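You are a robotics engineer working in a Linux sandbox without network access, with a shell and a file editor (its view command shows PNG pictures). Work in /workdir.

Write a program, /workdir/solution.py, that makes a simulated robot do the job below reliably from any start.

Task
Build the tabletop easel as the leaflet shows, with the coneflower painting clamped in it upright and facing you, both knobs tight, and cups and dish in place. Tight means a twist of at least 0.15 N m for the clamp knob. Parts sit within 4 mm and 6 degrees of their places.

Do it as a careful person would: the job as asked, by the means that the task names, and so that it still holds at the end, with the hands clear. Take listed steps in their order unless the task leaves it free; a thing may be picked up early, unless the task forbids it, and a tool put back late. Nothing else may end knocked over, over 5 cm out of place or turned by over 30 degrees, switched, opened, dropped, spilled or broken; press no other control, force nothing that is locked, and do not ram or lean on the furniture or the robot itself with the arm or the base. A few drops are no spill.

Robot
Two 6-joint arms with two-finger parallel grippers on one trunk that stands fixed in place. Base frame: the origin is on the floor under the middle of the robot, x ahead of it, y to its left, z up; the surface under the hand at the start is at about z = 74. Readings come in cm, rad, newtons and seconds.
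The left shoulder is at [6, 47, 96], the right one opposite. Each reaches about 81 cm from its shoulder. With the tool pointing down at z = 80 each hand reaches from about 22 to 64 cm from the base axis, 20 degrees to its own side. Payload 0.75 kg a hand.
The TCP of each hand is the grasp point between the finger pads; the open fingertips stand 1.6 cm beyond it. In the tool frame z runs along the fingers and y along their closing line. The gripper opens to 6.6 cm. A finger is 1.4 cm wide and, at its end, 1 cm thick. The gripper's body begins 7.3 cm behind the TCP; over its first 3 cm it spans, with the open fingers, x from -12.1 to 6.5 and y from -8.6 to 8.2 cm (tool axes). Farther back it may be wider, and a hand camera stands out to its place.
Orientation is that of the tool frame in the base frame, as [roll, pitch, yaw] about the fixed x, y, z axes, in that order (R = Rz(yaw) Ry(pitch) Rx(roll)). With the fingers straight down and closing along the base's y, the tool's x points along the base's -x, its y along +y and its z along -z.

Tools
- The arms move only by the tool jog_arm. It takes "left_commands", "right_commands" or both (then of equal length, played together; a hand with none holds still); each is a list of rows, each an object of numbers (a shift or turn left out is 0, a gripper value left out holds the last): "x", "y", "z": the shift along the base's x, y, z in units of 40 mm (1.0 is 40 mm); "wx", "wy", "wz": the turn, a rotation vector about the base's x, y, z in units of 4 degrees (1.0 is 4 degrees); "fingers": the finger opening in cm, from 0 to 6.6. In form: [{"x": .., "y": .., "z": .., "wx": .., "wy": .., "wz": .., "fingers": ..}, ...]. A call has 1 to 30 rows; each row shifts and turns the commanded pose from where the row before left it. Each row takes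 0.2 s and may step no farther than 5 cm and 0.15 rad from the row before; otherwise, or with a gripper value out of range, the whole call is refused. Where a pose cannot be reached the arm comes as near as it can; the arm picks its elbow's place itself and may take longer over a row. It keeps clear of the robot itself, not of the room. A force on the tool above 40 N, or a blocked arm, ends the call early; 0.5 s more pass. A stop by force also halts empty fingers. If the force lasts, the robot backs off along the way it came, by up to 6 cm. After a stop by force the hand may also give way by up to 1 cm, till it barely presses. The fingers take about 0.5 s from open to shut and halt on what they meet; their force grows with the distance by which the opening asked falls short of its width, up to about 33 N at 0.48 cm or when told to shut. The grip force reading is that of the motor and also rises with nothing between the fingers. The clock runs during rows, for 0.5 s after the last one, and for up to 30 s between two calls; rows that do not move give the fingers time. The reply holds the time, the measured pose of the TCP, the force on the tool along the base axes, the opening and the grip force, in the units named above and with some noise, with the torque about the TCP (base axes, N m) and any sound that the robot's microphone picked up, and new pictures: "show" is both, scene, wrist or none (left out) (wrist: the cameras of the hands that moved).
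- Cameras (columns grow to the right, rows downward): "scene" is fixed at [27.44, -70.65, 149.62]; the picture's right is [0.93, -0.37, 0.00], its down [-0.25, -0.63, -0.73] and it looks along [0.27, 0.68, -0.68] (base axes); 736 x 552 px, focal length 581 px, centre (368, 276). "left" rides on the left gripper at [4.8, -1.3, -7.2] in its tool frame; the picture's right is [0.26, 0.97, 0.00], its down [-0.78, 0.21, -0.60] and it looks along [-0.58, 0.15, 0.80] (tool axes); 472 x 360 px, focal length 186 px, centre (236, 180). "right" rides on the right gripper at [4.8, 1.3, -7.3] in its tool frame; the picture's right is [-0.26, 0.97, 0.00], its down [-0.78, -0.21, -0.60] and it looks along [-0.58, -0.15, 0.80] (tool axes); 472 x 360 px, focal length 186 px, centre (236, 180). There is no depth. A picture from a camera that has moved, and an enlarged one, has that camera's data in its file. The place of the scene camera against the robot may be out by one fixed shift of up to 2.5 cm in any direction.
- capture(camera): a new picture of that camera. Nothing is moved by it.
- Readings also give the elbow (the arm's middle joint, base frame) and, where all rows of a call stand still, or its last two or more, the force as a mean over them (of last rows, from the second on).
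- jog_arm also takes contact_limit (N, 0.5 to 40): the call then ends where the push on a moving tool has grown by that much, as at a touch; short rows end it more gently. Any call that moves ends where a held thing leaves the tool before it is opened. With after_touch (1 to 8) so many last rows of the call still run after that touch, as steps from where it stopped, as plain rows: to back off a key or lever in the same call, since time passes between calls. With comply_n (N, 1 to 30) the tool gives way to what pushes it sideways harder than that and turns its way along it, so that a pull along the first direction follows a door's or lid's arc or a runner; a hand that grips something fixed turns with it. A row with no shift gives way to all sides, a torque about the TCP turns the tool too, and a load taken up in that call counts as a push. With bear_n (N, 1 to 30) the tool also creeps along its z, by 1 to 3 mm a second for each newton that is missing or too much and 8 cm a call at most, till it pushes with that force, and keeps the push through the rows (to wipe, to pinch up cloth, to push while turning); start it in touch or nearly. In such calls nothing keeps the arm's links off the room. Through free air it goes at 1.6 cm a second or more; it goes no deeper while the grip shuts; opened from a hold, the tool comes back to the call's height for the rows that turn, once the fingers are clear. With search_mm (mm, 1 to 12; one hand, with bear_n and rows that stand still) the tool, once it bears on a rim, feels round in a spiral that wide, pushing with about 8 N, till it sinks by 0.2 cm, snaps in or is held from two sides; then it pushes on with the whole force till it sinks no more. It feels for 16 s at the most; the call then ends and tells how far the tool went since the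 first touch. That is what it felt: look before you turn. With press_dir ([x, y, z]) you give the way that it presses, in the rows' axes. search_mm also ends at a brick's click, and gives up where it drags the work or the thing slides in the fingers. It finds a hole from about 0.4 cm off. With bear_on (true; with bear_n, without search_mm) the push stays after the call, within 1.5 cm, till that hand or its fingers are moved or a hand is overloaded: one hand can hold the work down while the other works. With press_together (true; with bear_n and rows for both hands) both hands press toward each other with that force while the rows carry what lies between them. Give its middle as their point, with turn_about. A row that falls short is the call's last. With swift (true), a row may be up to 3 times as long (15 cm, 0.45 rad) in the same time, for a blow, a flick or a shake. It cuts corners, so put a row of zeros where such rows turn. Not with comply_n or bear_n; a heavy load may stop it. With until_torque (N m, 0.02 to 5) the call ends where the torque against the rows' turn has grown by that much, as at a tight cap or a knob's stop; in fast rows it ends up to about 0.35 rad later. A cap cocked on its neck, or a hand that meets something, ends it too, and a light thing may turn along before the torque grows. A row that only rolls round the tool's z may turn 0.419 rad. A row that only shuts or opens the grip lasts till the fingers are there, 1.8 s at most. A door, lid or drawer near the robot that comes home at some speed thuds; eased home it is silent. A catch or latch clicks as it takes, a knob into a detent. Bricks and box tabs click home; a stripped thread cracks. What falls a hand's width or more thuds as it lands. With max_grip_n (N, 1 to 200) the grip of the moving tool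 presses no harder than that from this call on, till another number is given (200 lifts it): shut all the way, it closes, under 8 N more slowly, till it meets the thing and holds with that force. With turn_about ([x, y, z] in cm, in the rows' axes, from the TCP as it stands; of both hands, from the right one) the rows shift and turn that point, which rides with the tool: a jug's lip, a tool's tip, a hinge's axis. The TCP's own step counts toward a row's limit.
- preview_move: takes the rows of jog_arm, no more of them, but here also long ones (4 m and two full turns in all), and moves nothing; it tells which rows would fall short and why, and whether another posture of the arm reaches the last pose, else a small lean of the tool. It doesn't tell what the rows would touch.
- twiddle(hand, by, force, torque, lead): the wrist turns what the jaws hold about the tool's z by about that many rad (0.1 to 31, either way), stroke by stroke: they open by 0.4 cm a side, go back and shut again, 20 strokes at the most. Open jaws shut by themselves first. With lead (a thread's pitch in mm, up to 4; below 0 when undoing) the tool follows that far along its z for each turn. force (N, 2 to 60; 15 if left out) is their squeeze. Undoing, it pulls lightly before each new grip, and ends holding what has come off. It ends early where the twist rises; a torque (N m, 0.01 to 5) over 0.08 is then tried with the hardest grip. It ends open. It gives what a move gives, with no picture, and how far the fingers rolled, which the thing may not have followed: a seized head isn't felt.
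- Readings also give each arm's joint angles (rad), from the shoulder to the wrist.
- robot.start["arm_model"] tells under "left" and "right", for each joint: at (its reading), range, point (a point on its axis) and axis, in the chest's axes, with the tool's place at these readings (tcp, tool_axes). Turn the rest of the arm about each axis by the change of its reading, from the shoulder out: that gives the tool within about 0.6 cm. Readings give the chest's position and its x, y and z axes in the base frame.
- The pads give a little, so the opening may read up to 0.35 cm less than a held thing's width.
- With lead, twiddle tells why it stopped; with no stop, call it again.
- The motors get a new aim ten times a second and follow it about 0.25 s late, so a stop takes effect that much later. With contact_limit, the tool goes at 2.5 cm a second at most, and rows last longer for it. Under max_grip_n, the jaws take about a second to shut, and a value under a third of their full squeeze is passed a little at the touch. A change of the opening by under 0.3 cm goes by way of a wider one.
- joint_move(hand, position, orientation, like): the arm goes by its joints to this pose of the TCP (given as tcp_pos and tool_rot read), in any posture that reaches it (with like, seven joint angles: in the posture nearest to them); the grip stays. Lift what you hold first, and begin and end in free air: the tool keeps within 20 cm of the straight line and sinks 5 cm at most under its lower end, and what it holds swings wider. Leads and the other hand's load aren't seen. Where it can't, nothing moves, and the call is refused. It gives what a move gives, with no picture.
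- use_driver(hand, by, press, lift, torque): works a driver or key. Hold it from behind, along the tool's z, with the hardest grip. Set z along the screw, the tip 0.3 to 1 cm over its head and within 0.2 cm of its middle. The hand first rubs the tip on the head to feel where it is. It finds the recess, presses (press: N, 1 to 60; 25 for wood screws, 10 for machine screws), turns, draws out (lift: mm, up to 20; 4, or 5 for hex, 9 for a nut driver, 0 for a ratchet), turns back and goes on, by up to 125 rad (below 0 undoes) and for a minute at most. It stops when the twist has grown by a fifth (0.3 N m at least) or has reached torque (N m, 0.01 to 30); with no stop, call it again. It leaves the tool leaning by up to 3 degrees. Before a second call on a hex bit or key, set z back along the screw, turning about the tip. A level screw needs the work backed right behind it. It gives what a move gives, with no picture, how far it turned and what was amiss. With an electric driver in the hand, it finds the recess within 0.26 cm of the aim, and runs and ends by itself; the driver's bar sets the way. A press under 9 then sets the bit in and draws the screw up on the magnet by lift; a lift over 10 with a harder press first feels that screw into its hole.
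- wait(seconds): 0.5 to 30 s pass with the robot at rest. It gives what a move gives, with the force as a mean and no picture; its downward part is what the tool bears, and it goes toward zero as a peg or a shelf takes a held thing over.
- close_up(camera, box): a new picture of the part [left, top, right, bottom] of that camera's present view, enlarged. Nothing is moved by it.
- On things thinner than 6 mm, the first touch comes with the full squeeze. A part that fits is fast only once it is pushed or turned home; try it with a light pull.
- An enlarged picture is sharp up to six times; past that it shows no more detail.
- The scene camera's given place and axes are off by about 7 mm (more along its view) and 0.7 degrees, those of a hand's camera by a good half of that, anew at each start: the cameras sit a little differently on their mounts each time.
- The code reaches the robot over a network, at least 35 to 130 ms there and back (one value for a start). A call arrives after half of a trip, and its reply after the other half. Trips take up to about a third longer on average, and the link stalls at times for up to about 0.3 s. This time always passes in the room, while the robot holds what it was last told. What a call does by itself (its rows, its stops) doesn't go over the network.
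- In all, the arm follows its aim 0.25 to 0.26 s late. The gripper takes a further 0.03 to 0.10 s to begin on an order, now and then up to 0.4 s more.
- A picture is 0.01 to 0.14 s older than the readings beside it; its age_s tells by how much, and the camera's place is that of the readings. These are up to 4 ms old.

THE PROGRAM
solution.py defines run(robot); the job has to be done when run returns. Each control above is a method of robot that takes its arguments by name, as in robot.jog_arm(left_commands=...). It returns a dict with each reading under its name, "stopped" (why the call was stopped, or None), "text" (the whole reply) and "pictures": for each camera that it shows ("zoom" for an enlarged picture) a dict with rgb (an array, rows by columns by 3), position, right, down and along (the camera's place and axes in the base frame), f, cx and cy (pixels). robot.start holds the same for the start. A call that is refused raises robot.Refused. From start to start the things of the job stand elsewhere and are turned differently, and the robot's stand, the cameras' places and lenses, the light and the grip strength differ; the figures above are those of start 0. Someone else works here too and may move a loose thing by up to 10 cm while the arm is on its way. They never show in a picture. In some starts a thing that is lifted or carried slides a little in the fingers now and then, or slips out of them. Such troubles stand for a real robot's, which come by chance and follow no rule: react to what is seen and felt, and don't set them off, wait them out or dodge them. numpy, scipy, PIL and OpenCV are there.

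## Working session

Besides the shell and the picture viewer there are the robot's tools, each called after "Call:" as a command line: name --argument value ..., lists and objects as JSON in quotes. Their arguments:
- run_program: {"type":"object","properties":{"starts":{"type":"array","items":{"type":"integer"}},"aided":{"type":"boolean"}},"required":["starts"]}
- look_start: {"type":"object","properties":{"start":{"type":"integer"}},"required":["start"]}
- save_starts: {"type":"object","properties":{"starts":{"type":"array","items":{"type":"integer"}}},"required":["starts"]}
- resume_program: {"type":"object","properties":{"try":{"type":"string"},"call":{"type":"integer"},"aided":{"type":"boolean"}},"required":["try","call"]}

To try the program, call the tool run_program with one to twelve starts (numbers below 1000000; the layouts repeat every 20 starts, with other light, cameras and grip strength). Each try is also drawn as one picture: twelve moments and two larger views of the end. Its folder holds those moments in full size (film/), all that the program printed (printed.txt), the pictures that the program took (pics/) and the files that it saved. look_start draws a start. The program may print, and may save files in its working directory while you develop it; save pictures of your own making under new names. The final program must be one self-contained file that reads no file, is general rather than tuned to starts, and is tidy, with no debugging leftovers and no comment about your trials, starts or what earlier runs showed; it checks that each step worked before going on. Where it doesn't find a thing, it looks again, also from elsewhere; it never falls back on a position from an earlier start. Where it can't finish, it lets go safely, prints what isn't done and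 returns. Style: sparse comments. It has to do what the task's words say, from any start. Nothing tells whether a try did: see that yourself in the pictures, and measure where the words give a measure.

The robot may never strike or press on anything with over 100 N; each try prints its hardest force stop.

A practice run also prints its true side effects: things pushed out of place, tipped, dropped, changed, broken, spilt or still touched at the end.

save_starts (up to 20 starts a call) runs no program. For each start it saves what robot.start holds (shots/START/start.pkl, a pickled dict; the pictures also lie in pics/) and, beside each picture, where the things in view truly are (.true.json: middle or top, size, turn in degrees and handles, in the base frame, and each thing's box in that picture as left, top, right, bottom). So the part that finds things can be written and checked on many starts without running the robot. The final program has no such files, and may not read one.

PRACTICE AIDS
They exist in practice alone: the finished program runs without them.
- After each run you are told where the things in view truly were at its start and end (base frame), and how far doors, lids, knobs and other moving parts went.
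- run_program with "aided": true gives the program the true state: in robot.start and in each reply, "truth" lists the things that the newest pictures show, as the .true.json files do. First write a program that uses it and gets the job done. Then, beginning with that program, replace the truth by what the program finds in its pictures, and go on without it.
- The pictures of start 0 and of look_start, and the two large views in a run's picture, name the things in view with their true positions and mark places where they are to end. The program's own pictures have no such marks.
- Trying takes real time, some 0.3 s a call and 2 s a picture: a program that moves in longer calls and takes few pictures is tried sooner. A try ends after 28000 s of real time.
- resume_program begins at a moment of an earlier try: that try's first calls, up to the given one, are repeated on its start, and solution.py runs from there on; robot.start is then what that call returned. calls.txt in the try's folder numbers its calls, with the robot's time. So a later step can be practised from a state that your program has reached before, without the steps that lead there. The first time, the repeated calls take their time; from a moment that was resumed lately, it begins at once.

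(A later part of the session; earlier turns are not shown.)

```bash
cd /workdir && sed -n 1,330p src/g_handling.py
```

```text
# ---------------------------------------------------------------- ways to hold the parts

STEPS = (-6.5, -4, -2, 0, 2, 4, 6.5)
SPINS = turn(Z, np.arange(0, 360, 15))
# For each grip: the point between the pads, the line that they close along, and the width.
GRIPS = {
    'base': [(apply(FRAME, (0, s * SPAN, SOCKET - 2.4)), Y, 3.57) for s in SIDES],
    'upright': [((0, 0, z), axis, width) for z in range(6, 23, 3) for axis, width in ((Y, 1.98), (X, 1.38))],
    'peg': [((0, 0, 0.85), Y, 1.4), ((0, 0, -1.2), Y, 0.57), ((0, 0, -0.25), Z, 3.5)],
    'ledge': [((-1.05, y, 0.9), X, 5.1) for y in STEPS] + [((-1.75, y, 1.14), Z, 2.28) for y in STEPS],
    'painting': [((0, s * 7.2, z), X, 0.4) for s in SIDES for z in (1.5, 3.5, 5.5, 7.5, 9.5)]
    + [((0, y, z), X, 0.4) for y in np.arange(-6, 7, 1.5) for z in (0.8, 10.2)],
    'clamp': [((-0.2, y, 0.85), X, 3.4) for y in STEPS] + [((0.3, y, 0.8), Z, 1.6) for y in STEPS],
    'rail': [((0, y, 0.72), X, 2.4) for y in STEPS] + [((0, y, 0.6), Z, 1.2) for y in STEPS[1:-1]],
    'knob': [((0, 0, 1.05), Y, 2.68), ((0.3, 0, 0.8), Z, 1.6)],
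    'cup': [((0, 0, 2.5), Y, 4.2), ((0, 2.02, 2.9), Y, 0.15)],
    'dish': [((0, y, 1.3), X, 4.4) for y in (-2, 0, 2)] + [((0, 3.15, 1.4), Y, 0.3), ((2.05, 0, 1.4), X, 0.3)],
}
OFF_CENTRE = {'upright': 0.14, 'ledge': 0.3, 'painting': 0.12, 'clamp': 0.3, 'rail': 0.35}
WIDER, LOOSE, SHALLOW = 1.6, 0.8, 0.3
SLANT, SCOOP_GAP = 27 * DEG, 6.2


class Holds:
    """Poses G of the tool in a part's frame, by kind of hold and by the part's symmetries."""

    def __init__(self, name, G, width, cost, spun=True):
        self.name, self.width, self.cost = name, np.asarray(width, float), np.asarray(cost, float)
        self.G = SPINS[::24 if not spun else 1 if name in ROUND else 12 if name in TWOFOLD else 24] @ G[:, None]

    def only(self, some):
        return Holds(self.name, self.G[some, 0], self.width[some], self.cost[some])

    def askew(self, T, shoulders):
        """Some holds from above on a part that lies at T, turned off square about the vertical and raised a little."""
        poses = (T @ self.G).reshape(-1, 4, 4)
        some = np.flatnonzero((poses[:, 2, 2] < -0.3) & (np.abs(poses[:, 2, 1]) < 0.3))
        stretch = np.min([norm(apply(poses[some], -20 * Z) - shoulder, axis=1) for shoulder in shoulders], 0)
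        some = np.union1d(some[np.argsort(stretch)[:200]], RANDOM.permutation(some)[:400])
        degrees, lifts = box((-32, -16, 0, 16, 32), (0, 0.25), (0,)).T[:2, :, None]
        pads, kinds = apply(poses[some], PAD), some // self.G.shape[1]
        G = inv(T) @ shift(z=lifts) @ pose(pads) @ turn(Z, degrees) @ pose(-pads) @ poses[some]
        width, cost = self.width[kinds] + 2 * np.tan(np.abs(degrees) * DEG), self.cost[kinds] + np.abs(degrees) / 8 + 3 * lifts
        return Holds(self.name, G.reshape(-1, 4, 4), width.ravel(), cost.ravel(), False)

    def rate(self, arm, tracks, extra, bodies):
        """Arm.reach for a track from each pose, by hold and symmetry."""
        cost, q = arm.reach(tracks, np.repeat(np.minimum(self.width + extra, OPEN), self.G.shape[1]), bodies, 0.05)
        return cost.reshape(self.G.shape[:2]), q[:, 0].reshape(*self.G.shape[:2], 6)


@functools.cache
def all_holds(name, degrees=15):
    shape, rows = SHAPES[name], []
    points = shape.P[np.unique(shape.P // min(0.7, shape.radius / 6), axis=0, return_index=True)[1]]
    for point, axis, width in GRIPS[name]:
        turns = (turn(Y, np.arange(0, 360, degrees))[:, None] @ SPINS[::12]).reshape(-1, 4, 4)
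        poses = pose(point, facing(np.roll(axis, 1), axis)) @ turns @ pose(-PAD)
        local = apply(inv(poses), points)
        room = [solid.depth(local) - 0.7 for solid in gripper_shape(1).solids + gripper_shape(-1).solids]
        room += [solid.depth(local - (0, s * (width / 2 + 0.15), 0)) for s in SIDES for solid in FINGERS[s].solids]
        cost = OFF_CENTRE.get(name, 0.06) * norm(point - shape.centre) + (name == 'cup' and width < 1)
        rows += [(G @ shift(z=-back), width, cost + 3 * back) for G in poses[np.min(room, (0, 2)) > 0] for back in (0, SHALLOW)]
    return Holds(name, *map(np.array, zip(*rows)))


def cheapest(cost, most):
    return np.argsort(cost)[:min(np.isfinite(cost).sum(), most)]


def leaning(way, degrees):
    """Downward directions that lean along a level way by these angles."""
    return np.outer(np.sin(degrees * DEG), way) - np.outer(np.cos(degrees * DEG), Z)


def lies_flat(part, T):
    return part.name == 'painting' and abs(T[2, 0]) > 0.8 and not part.held


def scoop(T, G, ground):
    """For holds G on a painting that lies at T: the slanted tool's poses with its lower finger before the edge
    and under it, and the height of the gap there."""
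    pad, way = apply(G, PAD), G[:, :3, 2]
    inset = np.min(((8, 5.5) + np.sign(way[:, 1:]) * (pad[:, 1:] - (0, 5.5))) / (np.abs(way[:, 1:]) + 1e-9), 1)
    edge, ahead, across = apply(T, pad - way * inset[:, None]), unit(way @ T[:3, :3].T * (1, 1, 0)), (T @ G)[:, :3, 0]
    floor = np.max([ground.height(edge + a * ahead + b * across) for a in (-1.5, 0, 1.2) for b in (-1.1, 1.1)], 0)
    gap = np.where(inset < 1, np.minimum(edge[:, 2] - 0.2 - 0.7 * np.abs(across[:, 2]) - floor, 1.5), 0)
    R = facing(np.cos(SLANT) * ahead - np.sin(SLANT) * Z, (T @ G)[:, :3, 1])
    tip = np.sign(R[:, 2:, 1]) * (0, -SCOOP_GAP / 2 - 1, 0) + (0, 0, 1.6)
    depth = (gap - np.cos(SLANT)) / np.tan(SLANT) - np.sin(SLANT) + 0.6
    return np.stack([pose(edge + ahead * d[:, None] - Z * (gap[:, None] + 0.1), R) @ pose(-tip) for d in (0 * gap - 1.3, depth)], 1), gap


class Place:
    """Where a part goes. It goes down its own z for depth once its mouths meet the bodies in sight, entering
    by one of the entries: tracks of poses against that of the first touch."""

    def __init__(self, where, depth, sight, mouths=((0, 0, 0),), entries=shift(z=np.array([(0.25, -0.7)])), above=2.0):
        self.where, self.depth, self.sight, self.entries = where, depth, sight, entries
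        self.mouths, self.above = np.array(mouths, float), above

    def pose(self, out=0.0):
        return self.where() @ shift(z=out)

    def track(self):
        return self.pose(np.r_[self.depth + self.above, np.linspace(self.depth, 0, 2 + int(self.depth / 3))])


class Thread(Place):
    """A place that a part is screwed down into."""

    def track(self):
        return self.pose(self.depth + np.array((self.above, 0, 0, 0))) @ turn(Z, np.array((0, 0, -30, -60)))


class Spot:
    """A pose in which a part can be set down."""

    def __init__(self, T):
        self.T, self.mouths = T, np.zeros((0, 3))

    def track(self):
        return shift(z=np.array((3, 0))) @ self.T


# ---------------------------------------------------------------- planning a part's way

class Planner(Bench):
    def holder(self, part):
        return next((arm for arm in self.arms if arm.held is part), None)

    def scenery(self, part):
        return self.fixed + [p for p in self.parts if p is not part and not p.held]

    def approaches(self, arm, part, holds, T=None, more=()):
        """Costs and joint angles, by hold and symmetry, of picking the part up."""
        T, G = part.T if T is None else T, holds.G.reshape(-1, 4, 4)
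        poses, gap = scoop(T, G, self.ground()) if lies_flat(part, T) else ((T @ G)[:, None], np.full(len(G), 1.5))
        tracks = np.concatenate([poses[:, :1] @ shift(z=np.array((-7, -3))), poses, shift(z=3) @ poses[:, -1:]], 1)
        tracks[gap < 1.03] = np.nan
        cost, q = holds.rate(arm, tracks, SCOOP_GAP - 0.4 if lies_flat(part, T) else WIDER, self.scenery(part) + list(more))
        return cost + 0.08 * np.nan_to_num(norm((q - arm.q) * PACE, axis=-1)) + 5 * (1.5 - gap).reshape(cost.shape), q

    def ease(self, part, T=None, more=()):
        """The least cost of picking the part up."""
        holds, picks = self.beginnings(part, T, more)
        return min(np.min(cost + holds.cost[:, None]) for cost, _ in picks.values())

    def steering(self, part, poses, holds):
        """The cost, arm, hold, width and joint angles with which the part is best gripped and led through the poses."""
        T, options = poses @ holds.G.reshape(-1, 1, 4, 4), []
        tracks = np.concatenate([T[:, :1] @ shift(z=np.array((-6, -3))), T, T[:, -1:] @ shift(z=-5)], 1)
        for arm in self.arms:
            cost, q = holds.rate(arm, tracks, WIDER, self.scenery(part))
            cost += holds.cost[:, None]
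            k = np.unravel_index(cost.argmin(), cost.shape)
            options.append((cost[k], arm, holds.G[k], holds.width[k[0]], q[k]))
        return min(options, key=first)

    def deliveries(self, arm, part, holds, place):
        """Costs and joint angles, by hold and symmetry, of putting the part in its place and drawing back."""
        T = place.track() @ holds.G.reshape(-1, 1, 4, 4)
        cost, q = holds.rate(arm, np.concatenate([T, T[:, -1:] @ shift(z=np.array((-2, -5)))], 1), LOOSE, self.scenery(part))
        seen = apply(inv(holds.G @ arm.camera.local), place.mouths)
        unseen = np.any(np.abs(seen[..., :2] + (0, 0.35) * seen[..., 2:]) > (1.1, 0.45) * seen[..., 2:], -1)
        return cost + 1.5 * unseen.sum(-1) / max(len(place.mouths), 1) + holds.cost[:, None], q

    def crowding(self, arm, G, width, holds):
        """The cost of each hold for the other hand while this one has the hold G."""
        bodies = [Body('hand', body.shape, G @ shift(y=s * (width + LOOSE) / 2))
                  for body, s in zip([arm.hand] + arm.fingers, (0, 1, -1))]
        balls = arm.other.hand_balls(np.minimum(holds.width + WIDER, OPEN))[:, None]
        room = clearance(apply(holds.G, balls[..., :3]), balls[..., 3], bodies)
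        return np.where(room > 0.5, 1 / np.maximum(room, 0.5), np.inf)

    def meeting(self, part, giver, given, taken, width):
        """The cost and both arms' joint angles for a handover from the hold given to the hold taken."""
        R = Rotation.random(1500, RANDOM).as_matrix()
        T = pose(RANDOM.uniform((24, -16, 82), (46, 16, 104), (1500, 3)), R) @ pose(-part.shape.centre)
        balls, bodies = part.shape.balls(), self.scenery(part)
        T = T[clearance(apply(T, balls[:, :3]), balls[:, 3], bodies) > 2.5]
        backs = shift(z=np.array((0, -3, -6)))
        mine, q = giver.reach((T @ given)[:, None] @ backs, width[0] + LOOSE, bodies, 1.5)
        T, mine, q = T[mine < np.inf], mine[mine < np.inf], q[mine < np.inf]
        theirs, r = giver.other.reach((T @ taken)[:, None] @ backs, width[1] + WIDER, bodies, 1.5)
        cost = mine + theirs + 0.08 * (apply(T, part.shape.centre)[:, 2] - 82)
        for i in cheapest(cost, 8):
            if min(giver.other.room(r[i], width[1] + WIDER, giver.bodies_at(q[i, 0], width[0])).min(),
                   giver.room(q[i], width[0] + LOOSE, giver.other.bodies_at(r[i, 0], width[1])).min()) > 0.3:
                return cost[i], q[i, 0], r[i, 2]
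        return np.inf, None, None

    def handovers(self, part, firsts, starts, ends, twice):
        """Options that go on with a handover: their cost, the first arm, its hold, and what it does next."""
        holds, pairs, options = all_holds(part.name), [], []
        for arm, start in starts.items():
            onward = ends[arm.other]
            for k in cheapest(ends[arm], 6 * twice):
                back = self.crowding(arm, holds.G[k, 0], holds.width[k], holds).min(1)
                onward = np.minimum(onward, ends[arm][k] + back + holds.cost + 8)
            some = cheapest(onward, 120)
            seconds = holds.only(some)
            for k in cheapest(start + firsts.cost, 24 * (len(some) > 0)):
                cost = (start[k] + firsts.cost[k] + onward[some, None]
                        + self.crowding(arm, firsts.G[k, 0], firsts.width[k], seconds))
                pairs += [(cost[i].min(), arm, k, seconds.G[i, cost[i].argmin()], seconds.width[i])
                          for i in cheapest(cost.min(1), 12 if part.held else 2)]
        for cost, arm, k, G, width in sorted(pairs, key=first)[:24]:
            if cost + 5 < min(options, key=first, default=[np.inf])[0]:
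                extra, *angles = self.meeting(part, arm, firsts.G[k, 0], G, (firsts.width[k], width))
                options.append((cost + extra + 2, arm, k, (G, width, *angles)))
        return options

    def spots(self, part):
        """Poses in which the part could lie free of all else, on either side of the easel."""
        grid, radius = box(np.arange(-18, 14, 1.5), np.arange(-54, 54.1, 1.5), (0,)), part.shape.radius
        inside = np.min((16.5, 42) - np.abs(grid[:, :2]), 1)
        grid[:, 2] = (TABLE_Z - BOARD_Z) * (inside < 0)
        grid = apply(self.board.T, grid[(np.abs(inside) > min(radius + 0.5, 5)) & (grid[:, 0] - radius > -19)])
        others = [b for b in self.scenery(part) + [self.outline] if b not in (self.board, self.table)]
        room = clearance(grid[:, None] + Z, radius, others, 5)
        cost = norm(np.abs(grid[:, :2]) - (40, 22), axis=1) / 8 + np.where(room > 0.5, 6 / (np.abs(room) + 0.1), np.inf)
        ups = np.unique(UPS[part.name], axis=0)
        if not part.held:
            ups = ups[[np.argmax(ups @ part.T[2, :3])]]
        for side in SIDES:
            for point in grid[cheapest(np.where(grid[:, 1] * side > 0, cost, np.inf), 1)]:
                for up in ups:
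                    for R in (SPINS[::24 if part.name in ROUND and up[2] else 3] @ pose(R=swing(up, Z)))[:, :3, :3]:
                        lowest = (part.shape.corners @ R.T)[:, 2].min()
                        yield Spot(pose(point - (R @ part.shape.centre) * (1, 1, 0) - lowest * Z, R))

    def stagings(self, part, firsts, starts, ends):
        """Options that go on by setting the part down where it can be taken better."""
        holds, options = all_holds(part.name), []
        for spot in self.spots(part):
            puts = []
            for arm, start in starts.items():
                some = cheapest(start + firsts.cost, 40)
                cost = start[some] + self.deliveries(arm, part, firsts.only(some), spot)[0].min(1)
                puts += [(cost[i], arm, some[i]) for i in cheapest(cost, 1)]
            if puts:
                onward = 30 - 5 * (spot.T[2, :3] @ UPS[part.name][0])
                for arm, end in ends.items():
                    some = cheapest(end, 30)
                    again = self.approaches(arm, part, holds.only(some), spot.T, [self.outline])[0].min(1)
                    onward = np.min(np.r_[onward, again + end[some]])
                cost, arm, k = min(puts, key=first)
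                options.append((cost + onward + 4, arm, k, spot))
        return options

    def beginnings(self, part, T=None, more=()):
        """The holds that there are to begin with, and for each arm their costs and joint angles."""
        arm, holds = self.holder(part), all_holds(part.name)
        if arm:
            return Holds(part.name, inv(part.local)[None], [arm.width], [0]), {arm: (np.zeros((1, 1)), arm.q[None, None])}
        picks = {arm: self.approaches(arm, part, holds, T, more) for arm in self.arms}
        if min(cost.min() for cost, _ in picks.values()) == np.inf and part.name != 'painting':
            holds = all_holds(part.name, 5).askew(part.T if T is None else T, [arm.shoulder.T[:3, 3] for arm in self.arms])
            picks = {arm: self.approaches(arm, part, holds, T, more) for arm in self.arms}
        return holds, picks

    def push_tracks(self, part, way, length, ground):
        """Kinds of track on which the fingertips push a part that far along the ground, with their opening."""
        across, corners = np.cross(Z, way), part.corners
        along, gap = (corners - part.centre) @ way, np.clip(np.ptp(corners @ across) / 2 - 2, 0, 3)

        def tracks(R, ends, height, lead):
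            tips = box((-0.7, 0.7), (0,), (1.6,)) @ R.swapaxes(1, 2)
            toes = lead * np.outer((tips @ way).max(1), way) + np.outer(tips[..., 2].min(1), Z)
            T = pose(ends * (1, 1, 0) + height * Z - toes[:, None] - (1 - lead) * R[:, None, :, 2] * (1.6, 1.6, 0), R[:, None])
            return np.concatenate([T[:, :1] @ shift(z=-6), T, T[:, 1:] @ shift(z=-5)], 1)

        ends = part.centre + np.outer(along.min() + np.array((-1, length)), way)
        floor = ground.height(np.linspace(*(ends - 0.8 * way), 12)[:, None] + np.outer((-1, 0, 1), across) * (gap / 2 + 1.3)).max()
        if floor + 0.1 < corners[along < along.min() + 0.5, 2].mean():
            R = np.concatenate([facing(leaning(way, np.arange(-45, 46, 15)), s * across) for s in SIDES])
            yield tracks(R, ends, floor + 0.12, 1), gap
        if part.name == 'dish' and part.T[2, 2] > 0.8:
            outs = [unit((part.centre - arm.shoulder.T[:3, 3]) * (1, 1, 0)) for arm in self.arms]
            R = np.concatenate([facing(leaning(out, np.arange(30, 56, 5)), np.cross(Z, out)) for out in outs])
            yield tracks(R, part.centre + np.outer((0, length + 1), way), part.centre[2] + 0.15, 0), 0

    def pushes(self, part):
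        """Options for pushing a part to where it can be picked up, or nearer to that: cost, arm, track, opening, angles, pose."""
        ground, balls, scenery = self.ground(), part.shape.balls(), self.scenery(part)
        flat, loose = part.name == 'painting', [p for p in self.parts if p is not part and not p.placed and p is not self.base]
        havens = apply(self.board.T, [(6, 39, 0), (-19, 52, -1.1)] if flat else [(0, 24, 0), (0, -24, 0)])
        axes = [unit(a * (1, 1, 0)) for a in part.T[:3, :3].T if abs(a[2]) < 0.5]

        def away(T):
            return norm((apply(T, part.shape.centre) - havens) * (1, 1, 30 * flat), axis=1).min()

        def room(T, bodies):
            return clearance(apply(T, balls[:, :3]), balls[:, 3], bodies)

        for way in [s * axis for axis in ((self.board.T @ SPINS[:12:3])[:, :3, 0] if part.name in ROUND + ('dish',) else axes)
                    for s in SIDES]:
            bumps, steady = 0, False
            for length in np.arange(1, 20 if flat else 8, 1.2):
                T = pose(length * way) @ part.T
                level = ground.level(part.name, T)
                T = T if level is None else level
                if any(room(T, [body]) < min(least, room(part.T, [body]) - 0.1)
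                       for body, least in ((self.rests, 0.3), (self.base, 0.3), (self.board, -0.1))):
                    break
                bumps += room(T, loose) < 0.2
                wanted, steady = steady and level is not None or not flat, level is not None
                options = [(*arm.reach(tracks, gap, scenery, 0.05), arm, tracks, gap) for arm in self.arms
                           for tracks, gap in self.push_tracks(part, way, length, ground) if wanted]
                if any(np.isfinite(option[0]).any() for option in options):
                    worth = min(self.ease(part, T), 30 + away(T) if away(T) < away(part.T) - 1 else np.inf)
                    for cost, q, arm, tracks, gap in options:
                        cost += 2 * (1 + tracks[:, 0, 2, 2]) + worth + 0.15 * length + bumps + 3 * (level is None)
                        yield cost.min(), arm, tracks[cost.argmin()], gap, q[cost.argmin(), 0], T

    def plan(self, part, place, aside=False):
        """The cheapest way to go on: the first arm, its hold and joint angles, and a handover, a spot or None."""
        holds, (firsts, picks) = all_holds(part.name), self.beginnings(part)
        starts = {arm: cost.min(1) for arm, (cost, _) in picks.items()}
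        ends = {arm: self.deliveries(arm, part, firsts, place)[0].min(1) for arm in starts}
        options = [(np.inf if aside else np.min(starts[arm] + ends[arm]), arm, np.argmin(starts[arm] + ends[arm]), None)
                   for arm in starts]
        if min(options, key=first)[0] > 9:
            if firsts is not holds:
                ends = {arm: self.deliveries(arm, part, holds, place)[0].min(1) for arm in self.arms}
            if part.name in OFF_CENTRE and not aside:
                options += self.handovers(part, firsts, starts, ends, False)
```

```bash
cd /workdir && sed -n 331,700p src/g_handling.py
```

```text
            if min(options, key=first)[0] > 16 and part.name != 'painting':
                options += self.stagings(part, firsts, starts, ends)
            if min(options, key=first)[0] > 25 and not aside:
                options += self.handovers(part, firsts, starts, ends, True)
        log('PLAN',part.name,[('%.1f'%o[0],o[1].name[0],type(o[3]).__name__) for o in sorted(options,key=first)[:3]]) #DEV
        cost, arm, k, then = min(options, key=first)
        if cost == np.inf:
            raise Mishap('no way was found to bring the %s to its place' % part.name)
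        j = picks[arm][0][k].argmin()
        return arm, firsts.G[k, j], firsts.width[k], picks[arm][1][k, j], then


# ---------------------------------------------------------------- picking, handing over and putting in

class Hands(Planner):
    def fetch(self, part, place, aside=False):
        """Gets the part into a hand that can put it in its place and returns that arm; or just sets it aside."""
        for _ in range(9):
            arm, G, width, q, then = self.plan(part, place, aside)
            log('   hold',arm.name,apply(G,PAD),'z',G[:3,2],'y',G[:3,1],'q',q) #DEV
            if not part.held:
                self.pick(arm, part, G, width, q)
            elif then is None:
                return arm
            elif isinstance(then, Spot):
                self.set_down(arm, part, then)
                if aside:
                    return None
            else:
                self.hand_over(arm, part, *then)
        raise Mishap('the %s could not be taken hold of' % part.name)

    def views(self, arms, points):
        """Enlarged views of the points from the scene's camera and these arms', if they show any of them."""
        return [self.snap(arm, points) for arm in arms + [None] if self.shows(arm, points, self.parts) > 0.1]

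    def look_at(self, arms, part):
        """Sharpens the pose of a part that a hand is near."""
        views = self.views(arms, part.corners)
        self.unsettle(part, 0.1)
        if not self.fit(views, [part], 0.55):
            raise Mishap('the %s is not where it was' % part.name)

    def identify(self, arm, part):
        """Makes sure from close by how the part lies, or finds where it has gone. True if it is as was thought."""
        wide, T = self.snap(arm), part.T
        self.orient(wide, [part])
        views = self.views([arm], part.corners + RANDOM.normal(size=part.corners.shape) * 0.4)
        part.found = False
        if not (self.adopt(part, [(T, 1)], views) and self.borne_out(views, part) > 0.7):
            part.found = False
            self.seek([part], views + [wide], apply(T, part.shape.centre))
        if not part.found:
            raise Mishap('the %s has gone' % part.name)
        return norm(part.centre - apply(T, part.shape.centre)) < 0.6 and apart(T, part.T)[1] < 10

    def inspect(self, part):
        """Has the nearer hand's camera look at a part."""
        arm = self.arms[int(part.centre[1] < 0)]
        self.park(arm.other)
        way = unit(part.centre - arm.shoulder.T[:3, 3]) - 0.6 * Z
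        self.travel(arm, self.vantage(arm, part.corners, 17 + part.shape.radius, way, 45), OPEN)
        self.identify(arm, part)

    def shove(self, part):
        cost, arm, track, gap, q, goal = min(self.pushes(part), key=first, default=[np.inf] * 6)
        if cost == np.inf:
            raise Mishap('the %s can be neither gripped nor pushed' % part.name)
        log('SHOVE',part.name,'%.1f'%cost,arm.name,part.centre,apply(goal,part.shape.centre)) #DEV
        self.park(arm.other)
        self.travel(arm, q, gap)
        if self.identify(arm, part):
            arm.slide(shift(z=0.7) @ track[1])
            arm.settle(shift(z=0.5) @ track[1], 0.2)
            arm.slide(shift(z=-0.2) @ track[1:3], 0.7, pressing=True)
            arm.slide([blend(track[2], track[1], 0.4 / apart(*track[1:3])[0]), track[3]])
            part.local = goal
            self.identify(arm, part)

    def close_on(self, arm, part, G, width):
        scooped = lies_flat(part, part.T)

        def stages():
            return scoop(part.T, G[None], self.ground())[0][0] if scooped else [part.T @ G]

        arm.slide(stages()[0] @ shift(z=-2.6), 2)
        self.look_at([arm], part)
        if scooped:
            arm.settle(shift(z=0.6) @ stages()[0], 0.2, PAD)
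            arm.slide(shift(z=-0.25) @ stages(), 0.5, pressing=True)
            arm.target = None
        else:
            arm.settle(stages()[0] @ shift(z=-2.2), 0.2, PAD, arm.T[:3, 2])
            arm.slide(stages()[0], 1)
            arm.settle(stages()[0], 0.13, PAD, tries=3)
        log('   closing, off by',apply(inv(stages()[-1])@arm.T,PAD)-PAD,arm.force) #DEV
        arm.grip(0)
        log('   gap %.2f for %.2f'%(arm.gap,width)) #DEV
        if not 0.3 * width - 0.05 < arm.gap < width + 0.35:
            arm.grip(width + WIDER)
            arm.slide(arm.T @ shift(z=-5))
            raise Mishap('the %s was not gripped' % part.name)
        self.belief.attach(part, arm.hand)
        expected = part.local @ G
        centred = shift(y=-apply(expected, PAD)[1]) @ pose(PAD, swing(expected[:3, 1], Y)) @ pose(-PAD) @ part.local
        arm.held, arm.width, arm.other.held = part, arm.gap + 0.1, None
        part.local, part.level = shift(z=0.5) @ inv(G) if scooped else centred, False
        self.unsettle(part, 0.5 if scooped else 0.15)
        return 3 + 4 * scooped

    def let_go(self, arm, parent=None, back=5):
        if arm.held:
            self.belief.attach(arm.held, parent)
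        arm.held = arm.target = None
        arm.grip(arm.width + LOOSE)
        arm.slide(arm.T @ shift(z=-back))

    def pick(self, arm, part, G, width, q):
        self.park(arm.other)
        self.travel(arm, q, SCOOP_GAP if lies_flat(part, part.T) else width + WIDER)
        if self.identify(arm, part):
            lift = self.close_on(arm, part, G, width)
            arm.slide(shift(z=lift) @ arm.T, 1)
            self.check_hold(arm)

    def seize(self, part, poses, holds):
        """Grips a part where it is, so that it can be led through the poses; returns the arm, or None if there is no way."""
        cost, arm, G, width, q = self.steering(part, poses, holds)
        if cost < np.inf:
            self.park(arm.other)
            self.travel(arm, q, width + WIDER)
            self.close_on(arm, part, G, width)
            return arm

    def check_hold(self, arm):
        if not self.gauge_hold(arm):
            raise Mishap('the %s is not in the hand as it should be' % arm.held.name)

    def gauge_hold(self, arm):
        """Finds how the part sits in the fingers; False if it can't be made out."""
        part, views, local = arm.held, self.views([arm], arm.held.corners), arm.held.local
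        self.unsettle(part, 0.1)
        if self.fit(views, [part], 0.62):
            return True
        views = self.views([arm], apply(arm.T, PAD + box(*[(-1, 1)] * 3) * (part.shape.radius + 1)))
        before, results = self.belief.save(), []
        for axis, degrees in [(Y, a) for a in (0, -20, 20, -45, 45, -75, 75)] + [(axis, a) for axis in (X, Z) for a in (-18, 18)]:
            part.local = turn(axis, degrees, PAD) @ local
            self.unsettle(part, 0.6)
            self.fit(views, [part], 0.3)
            results.append((self.borne_out(views, part) or 0, self.belief.save()))
            self.belief.restore(before)
        share, best = max(results, key=first)
        log('   rehold',*['%.2f'%r[0] for r in results]) #DEV
        if share > 0.58:
            self.belief.restore(best)
        return share > 0.58

    def hand_over(self, giver, part, G, width, q, r):
        taker = giver.other
        log('   to',apply(G,PAD),'z',G[:3,2],'y',G[:3,1]) #DEV
        self.park(taker)
        self.travel(giver, q)
        self.check_hold(giver)
        self.travel(taker, r, width + WIDER)
        self.look_at([taker], part)
        self.close_on(taker, part, G, width)
        self.let_go(giver, back=6)
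        self.park(giver)
        self.check_hold(taker)

    def carry(self, arm, poses, step=0.5, **limits):
        """Moves the held part through these poses, pressing on what is in its way."""
        arm.slide(poses @ inv(arm.held.local), step, pressing=True, **limits)

    def bring(self, arm, part, place):
        """Brings the part to the beginning of its way in."""
        holds = Holds(part.name, inv(part.local)[None], [arm.width], [0])
        cost, q = self.deliveries(arm, part, holds, place)
        part.local = inv(holds.G[0, cost.argmin()])
        self.unsettle(part, 0.05)
        self.travel(arm, q[0, cost.argmin()])

    def set_down(self, arm, part, spot):
        self.bring(arm, part, spot)
        self.gauge_hold(arm)
        arm.settle(shift(z=0.6) @ spot.T @ inv(part.local), 0.25)
        self.carry(arm, shift(z=-0.3) @ spot.T)
        self.let_go(arm)
        self.identify(arm, part)

    def sight(self, part, place):
        """Measures how the held part lies against its place."""
        views = []
        for mouth in place.mouths:
            ends = np.array([apply(part.T, mouth), apply(place.pose(place.depth), mouth)])
            views += self.views(self.arms, (ends[:, None] + box(*[(-1.4, 1.4)] * 3)).reshape(-1, 3))
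        self.unsettle(part, 0.03)
        for body in place.sight:
            self.unsettle(body, 0.02)
        if not (self.fit(views, place.sight + [part], 0.55) or self.refit(views, part, place)):
            raise Mishap('the %s and its place do not look as they should' % part.name)
        doubt = max(norm(self.belief.doubt(part, place.sight[0], part.T @ pose(m))[:2]) for m in place.mouths) #DEV
        log('   sight',len(views),'doubt %.3f'%doubt,'off',*[apply(inv(place.pose(place.depth))@part.T,m)-m for m in place.mouths],rotvec(inv(place.pose())@part.T)/DEG) #DEV

    def refit(self, views, part, place):
        """Fits the views again, allowing for the part and the easel having shifted."""
        if part.held:
            self.check_hold(self.holder(part))
        for body in {part, self.base, *place.sight}:
            self.unsettle(body, 0.25)
        return self.fit(views, place.sight + [part], 0.5)

    def short(self, part, place):
        """How far the part is from home."""
        return np.mean((apply(inv(place.pose()) @ part.T, place.mouths) - place.mouths)[:, 2])

    def engaged(self, part, place, within=0.45):
        """Whether the part is in its place or on the last of its way there."""
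        local, middle = inv(place.pose()) @ part.T, place.mouths.mean(0)
        square = 1 if part.name in ROUND else abs(local[0, 0]) if part.name in TWOFOLD + ('upright',) else local[0, 0]
        return (norm((apply(local, middle) - middle)[:2]) < within and min(square, local[2, 2]) > np.cos(within / 2)
                and -0.6 < self.short(part, place) < place.depth + within - 0.4)

    def square(self, part, place):
        """Of the poses that look alike, takes the one that is turned like the place."""
        degrees = heading(inv(place.pose()) @ part.T)
        part.local = part.local @ turn(Z, -degrees if part.name in ROUND else 180 * round(degrees / 180))

    def watch(self, arm, place):
        """Brings the arm's camera to where it sees a part meet its place."""
        points = apply(place.pose(place.depth), (place.mouths[:, None] + box((-1.5, 1.5), (-1.5, 1.5), (0.3,))).reshape(-1, 3))
        way = unit(points.mean(0) - arm.shoulder.T[:3, 3] + (0, 0, -10))
        self.travel(arm, self.vantage(arm, points, 19 + np.ptp(place.mouths[:, 1]) / 2, way, 50), OPEN)

    def line_up(self, arm, part, place, start):
        for lift, within in ((0.4, 0.15), (0.08, 0.07)):
            T = place.pose(place.depth + lift) @ start @ inv(part.local)
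            arm.settle(T, within, apply(part.local, place.mouths.mean(0)), part.T[:3, 2] * (lift > 0.2))
            self.sight(part, place)

    def enter(self, arm, part, place):
        tracks = place.pose(place.depth) @ place.entries @ inv(part.local)
        cost = arm.reach(tracks, arm.width, self.obstacles(arm), -0.1)[0] * RANDOM.uniform(1, 1.3, len(tracks))
        entry = place.entries[cost.argmin()]
        self.line_up(arm, part, place, entry[0])
        self.carry(arm, place.pose(place.depth) @ entry[1:])
        if place.pose()[2, 2] < 0.5:
            self.unsettle(self.base, 0.2)
            self.sight(part, place)
        log('   entered to %.2f'%(place.depth-self.short(part,place)),(inv(place.pose())@part.T)[:2,3],arm.force) #DEV
        return self.short(part, place) < place.depth + entry[-1, 2, 3] / 2

    def press_home(self, arm, part, place):
        """Slides the part home by stages, rocking it where it sticks."""
        for _ in range(8 + int(place.depth)):
            short = self.short(part, place)
            out = max(short - (1.3 if short > place.depth - 1.5 else 3), -0.5)
            self.carry(arm, place.pose(out), 0.5 if out < 1 else 1)
            left = self.short(part, place)
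            log('   push to %.2f: %.2f'%(out,left),(inv(place.pose())@part.T)[:2,3],arm.force) #DEV
            if left < 0.15:
                return
            if left > max(out, 0) + 0.7 or short - left < 0.1:
                self.carry(arm, place.pose(left))
                self.check_hold(arm)
                self.sight(part, place)
                left = self.short(part, place)
                if left < 0.15:
                    return
                rocking = turn(np.array((X, Y, -X, -Y)), 2, place.mouths.mean(0))
                self.carry(arm, place.pose(left - 0.6) @ np.concatenate([rocking, [EYE]]))
        raise Mishap('the %s sticks' % part.name)

    def put_in(self, arm, part, place):
        for _ in range(8):
            if self.enter(arm, part, place):
                return
            self.carry(arm, place.pose(place.depth + 0.7))
            arm.target = None
        raise Mishap('the %s does not go in' % part.name)

    def release(self, arm, part, place):
        self.let_go(arm, self.base)
        self.unsettle(part, 0.15)
        views = self.views(self.arms, part.corners)
        if not (self.fit(views, place.sight + [part], 0.55) or self.refit(views, part, place)):
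            raise Mishap('the %s did not stay in its place' % part.name)
        log('   REST',part.name,offset(inv(place.pose())@part.T)*(1,1,1,57,57,57)) #DEV
```

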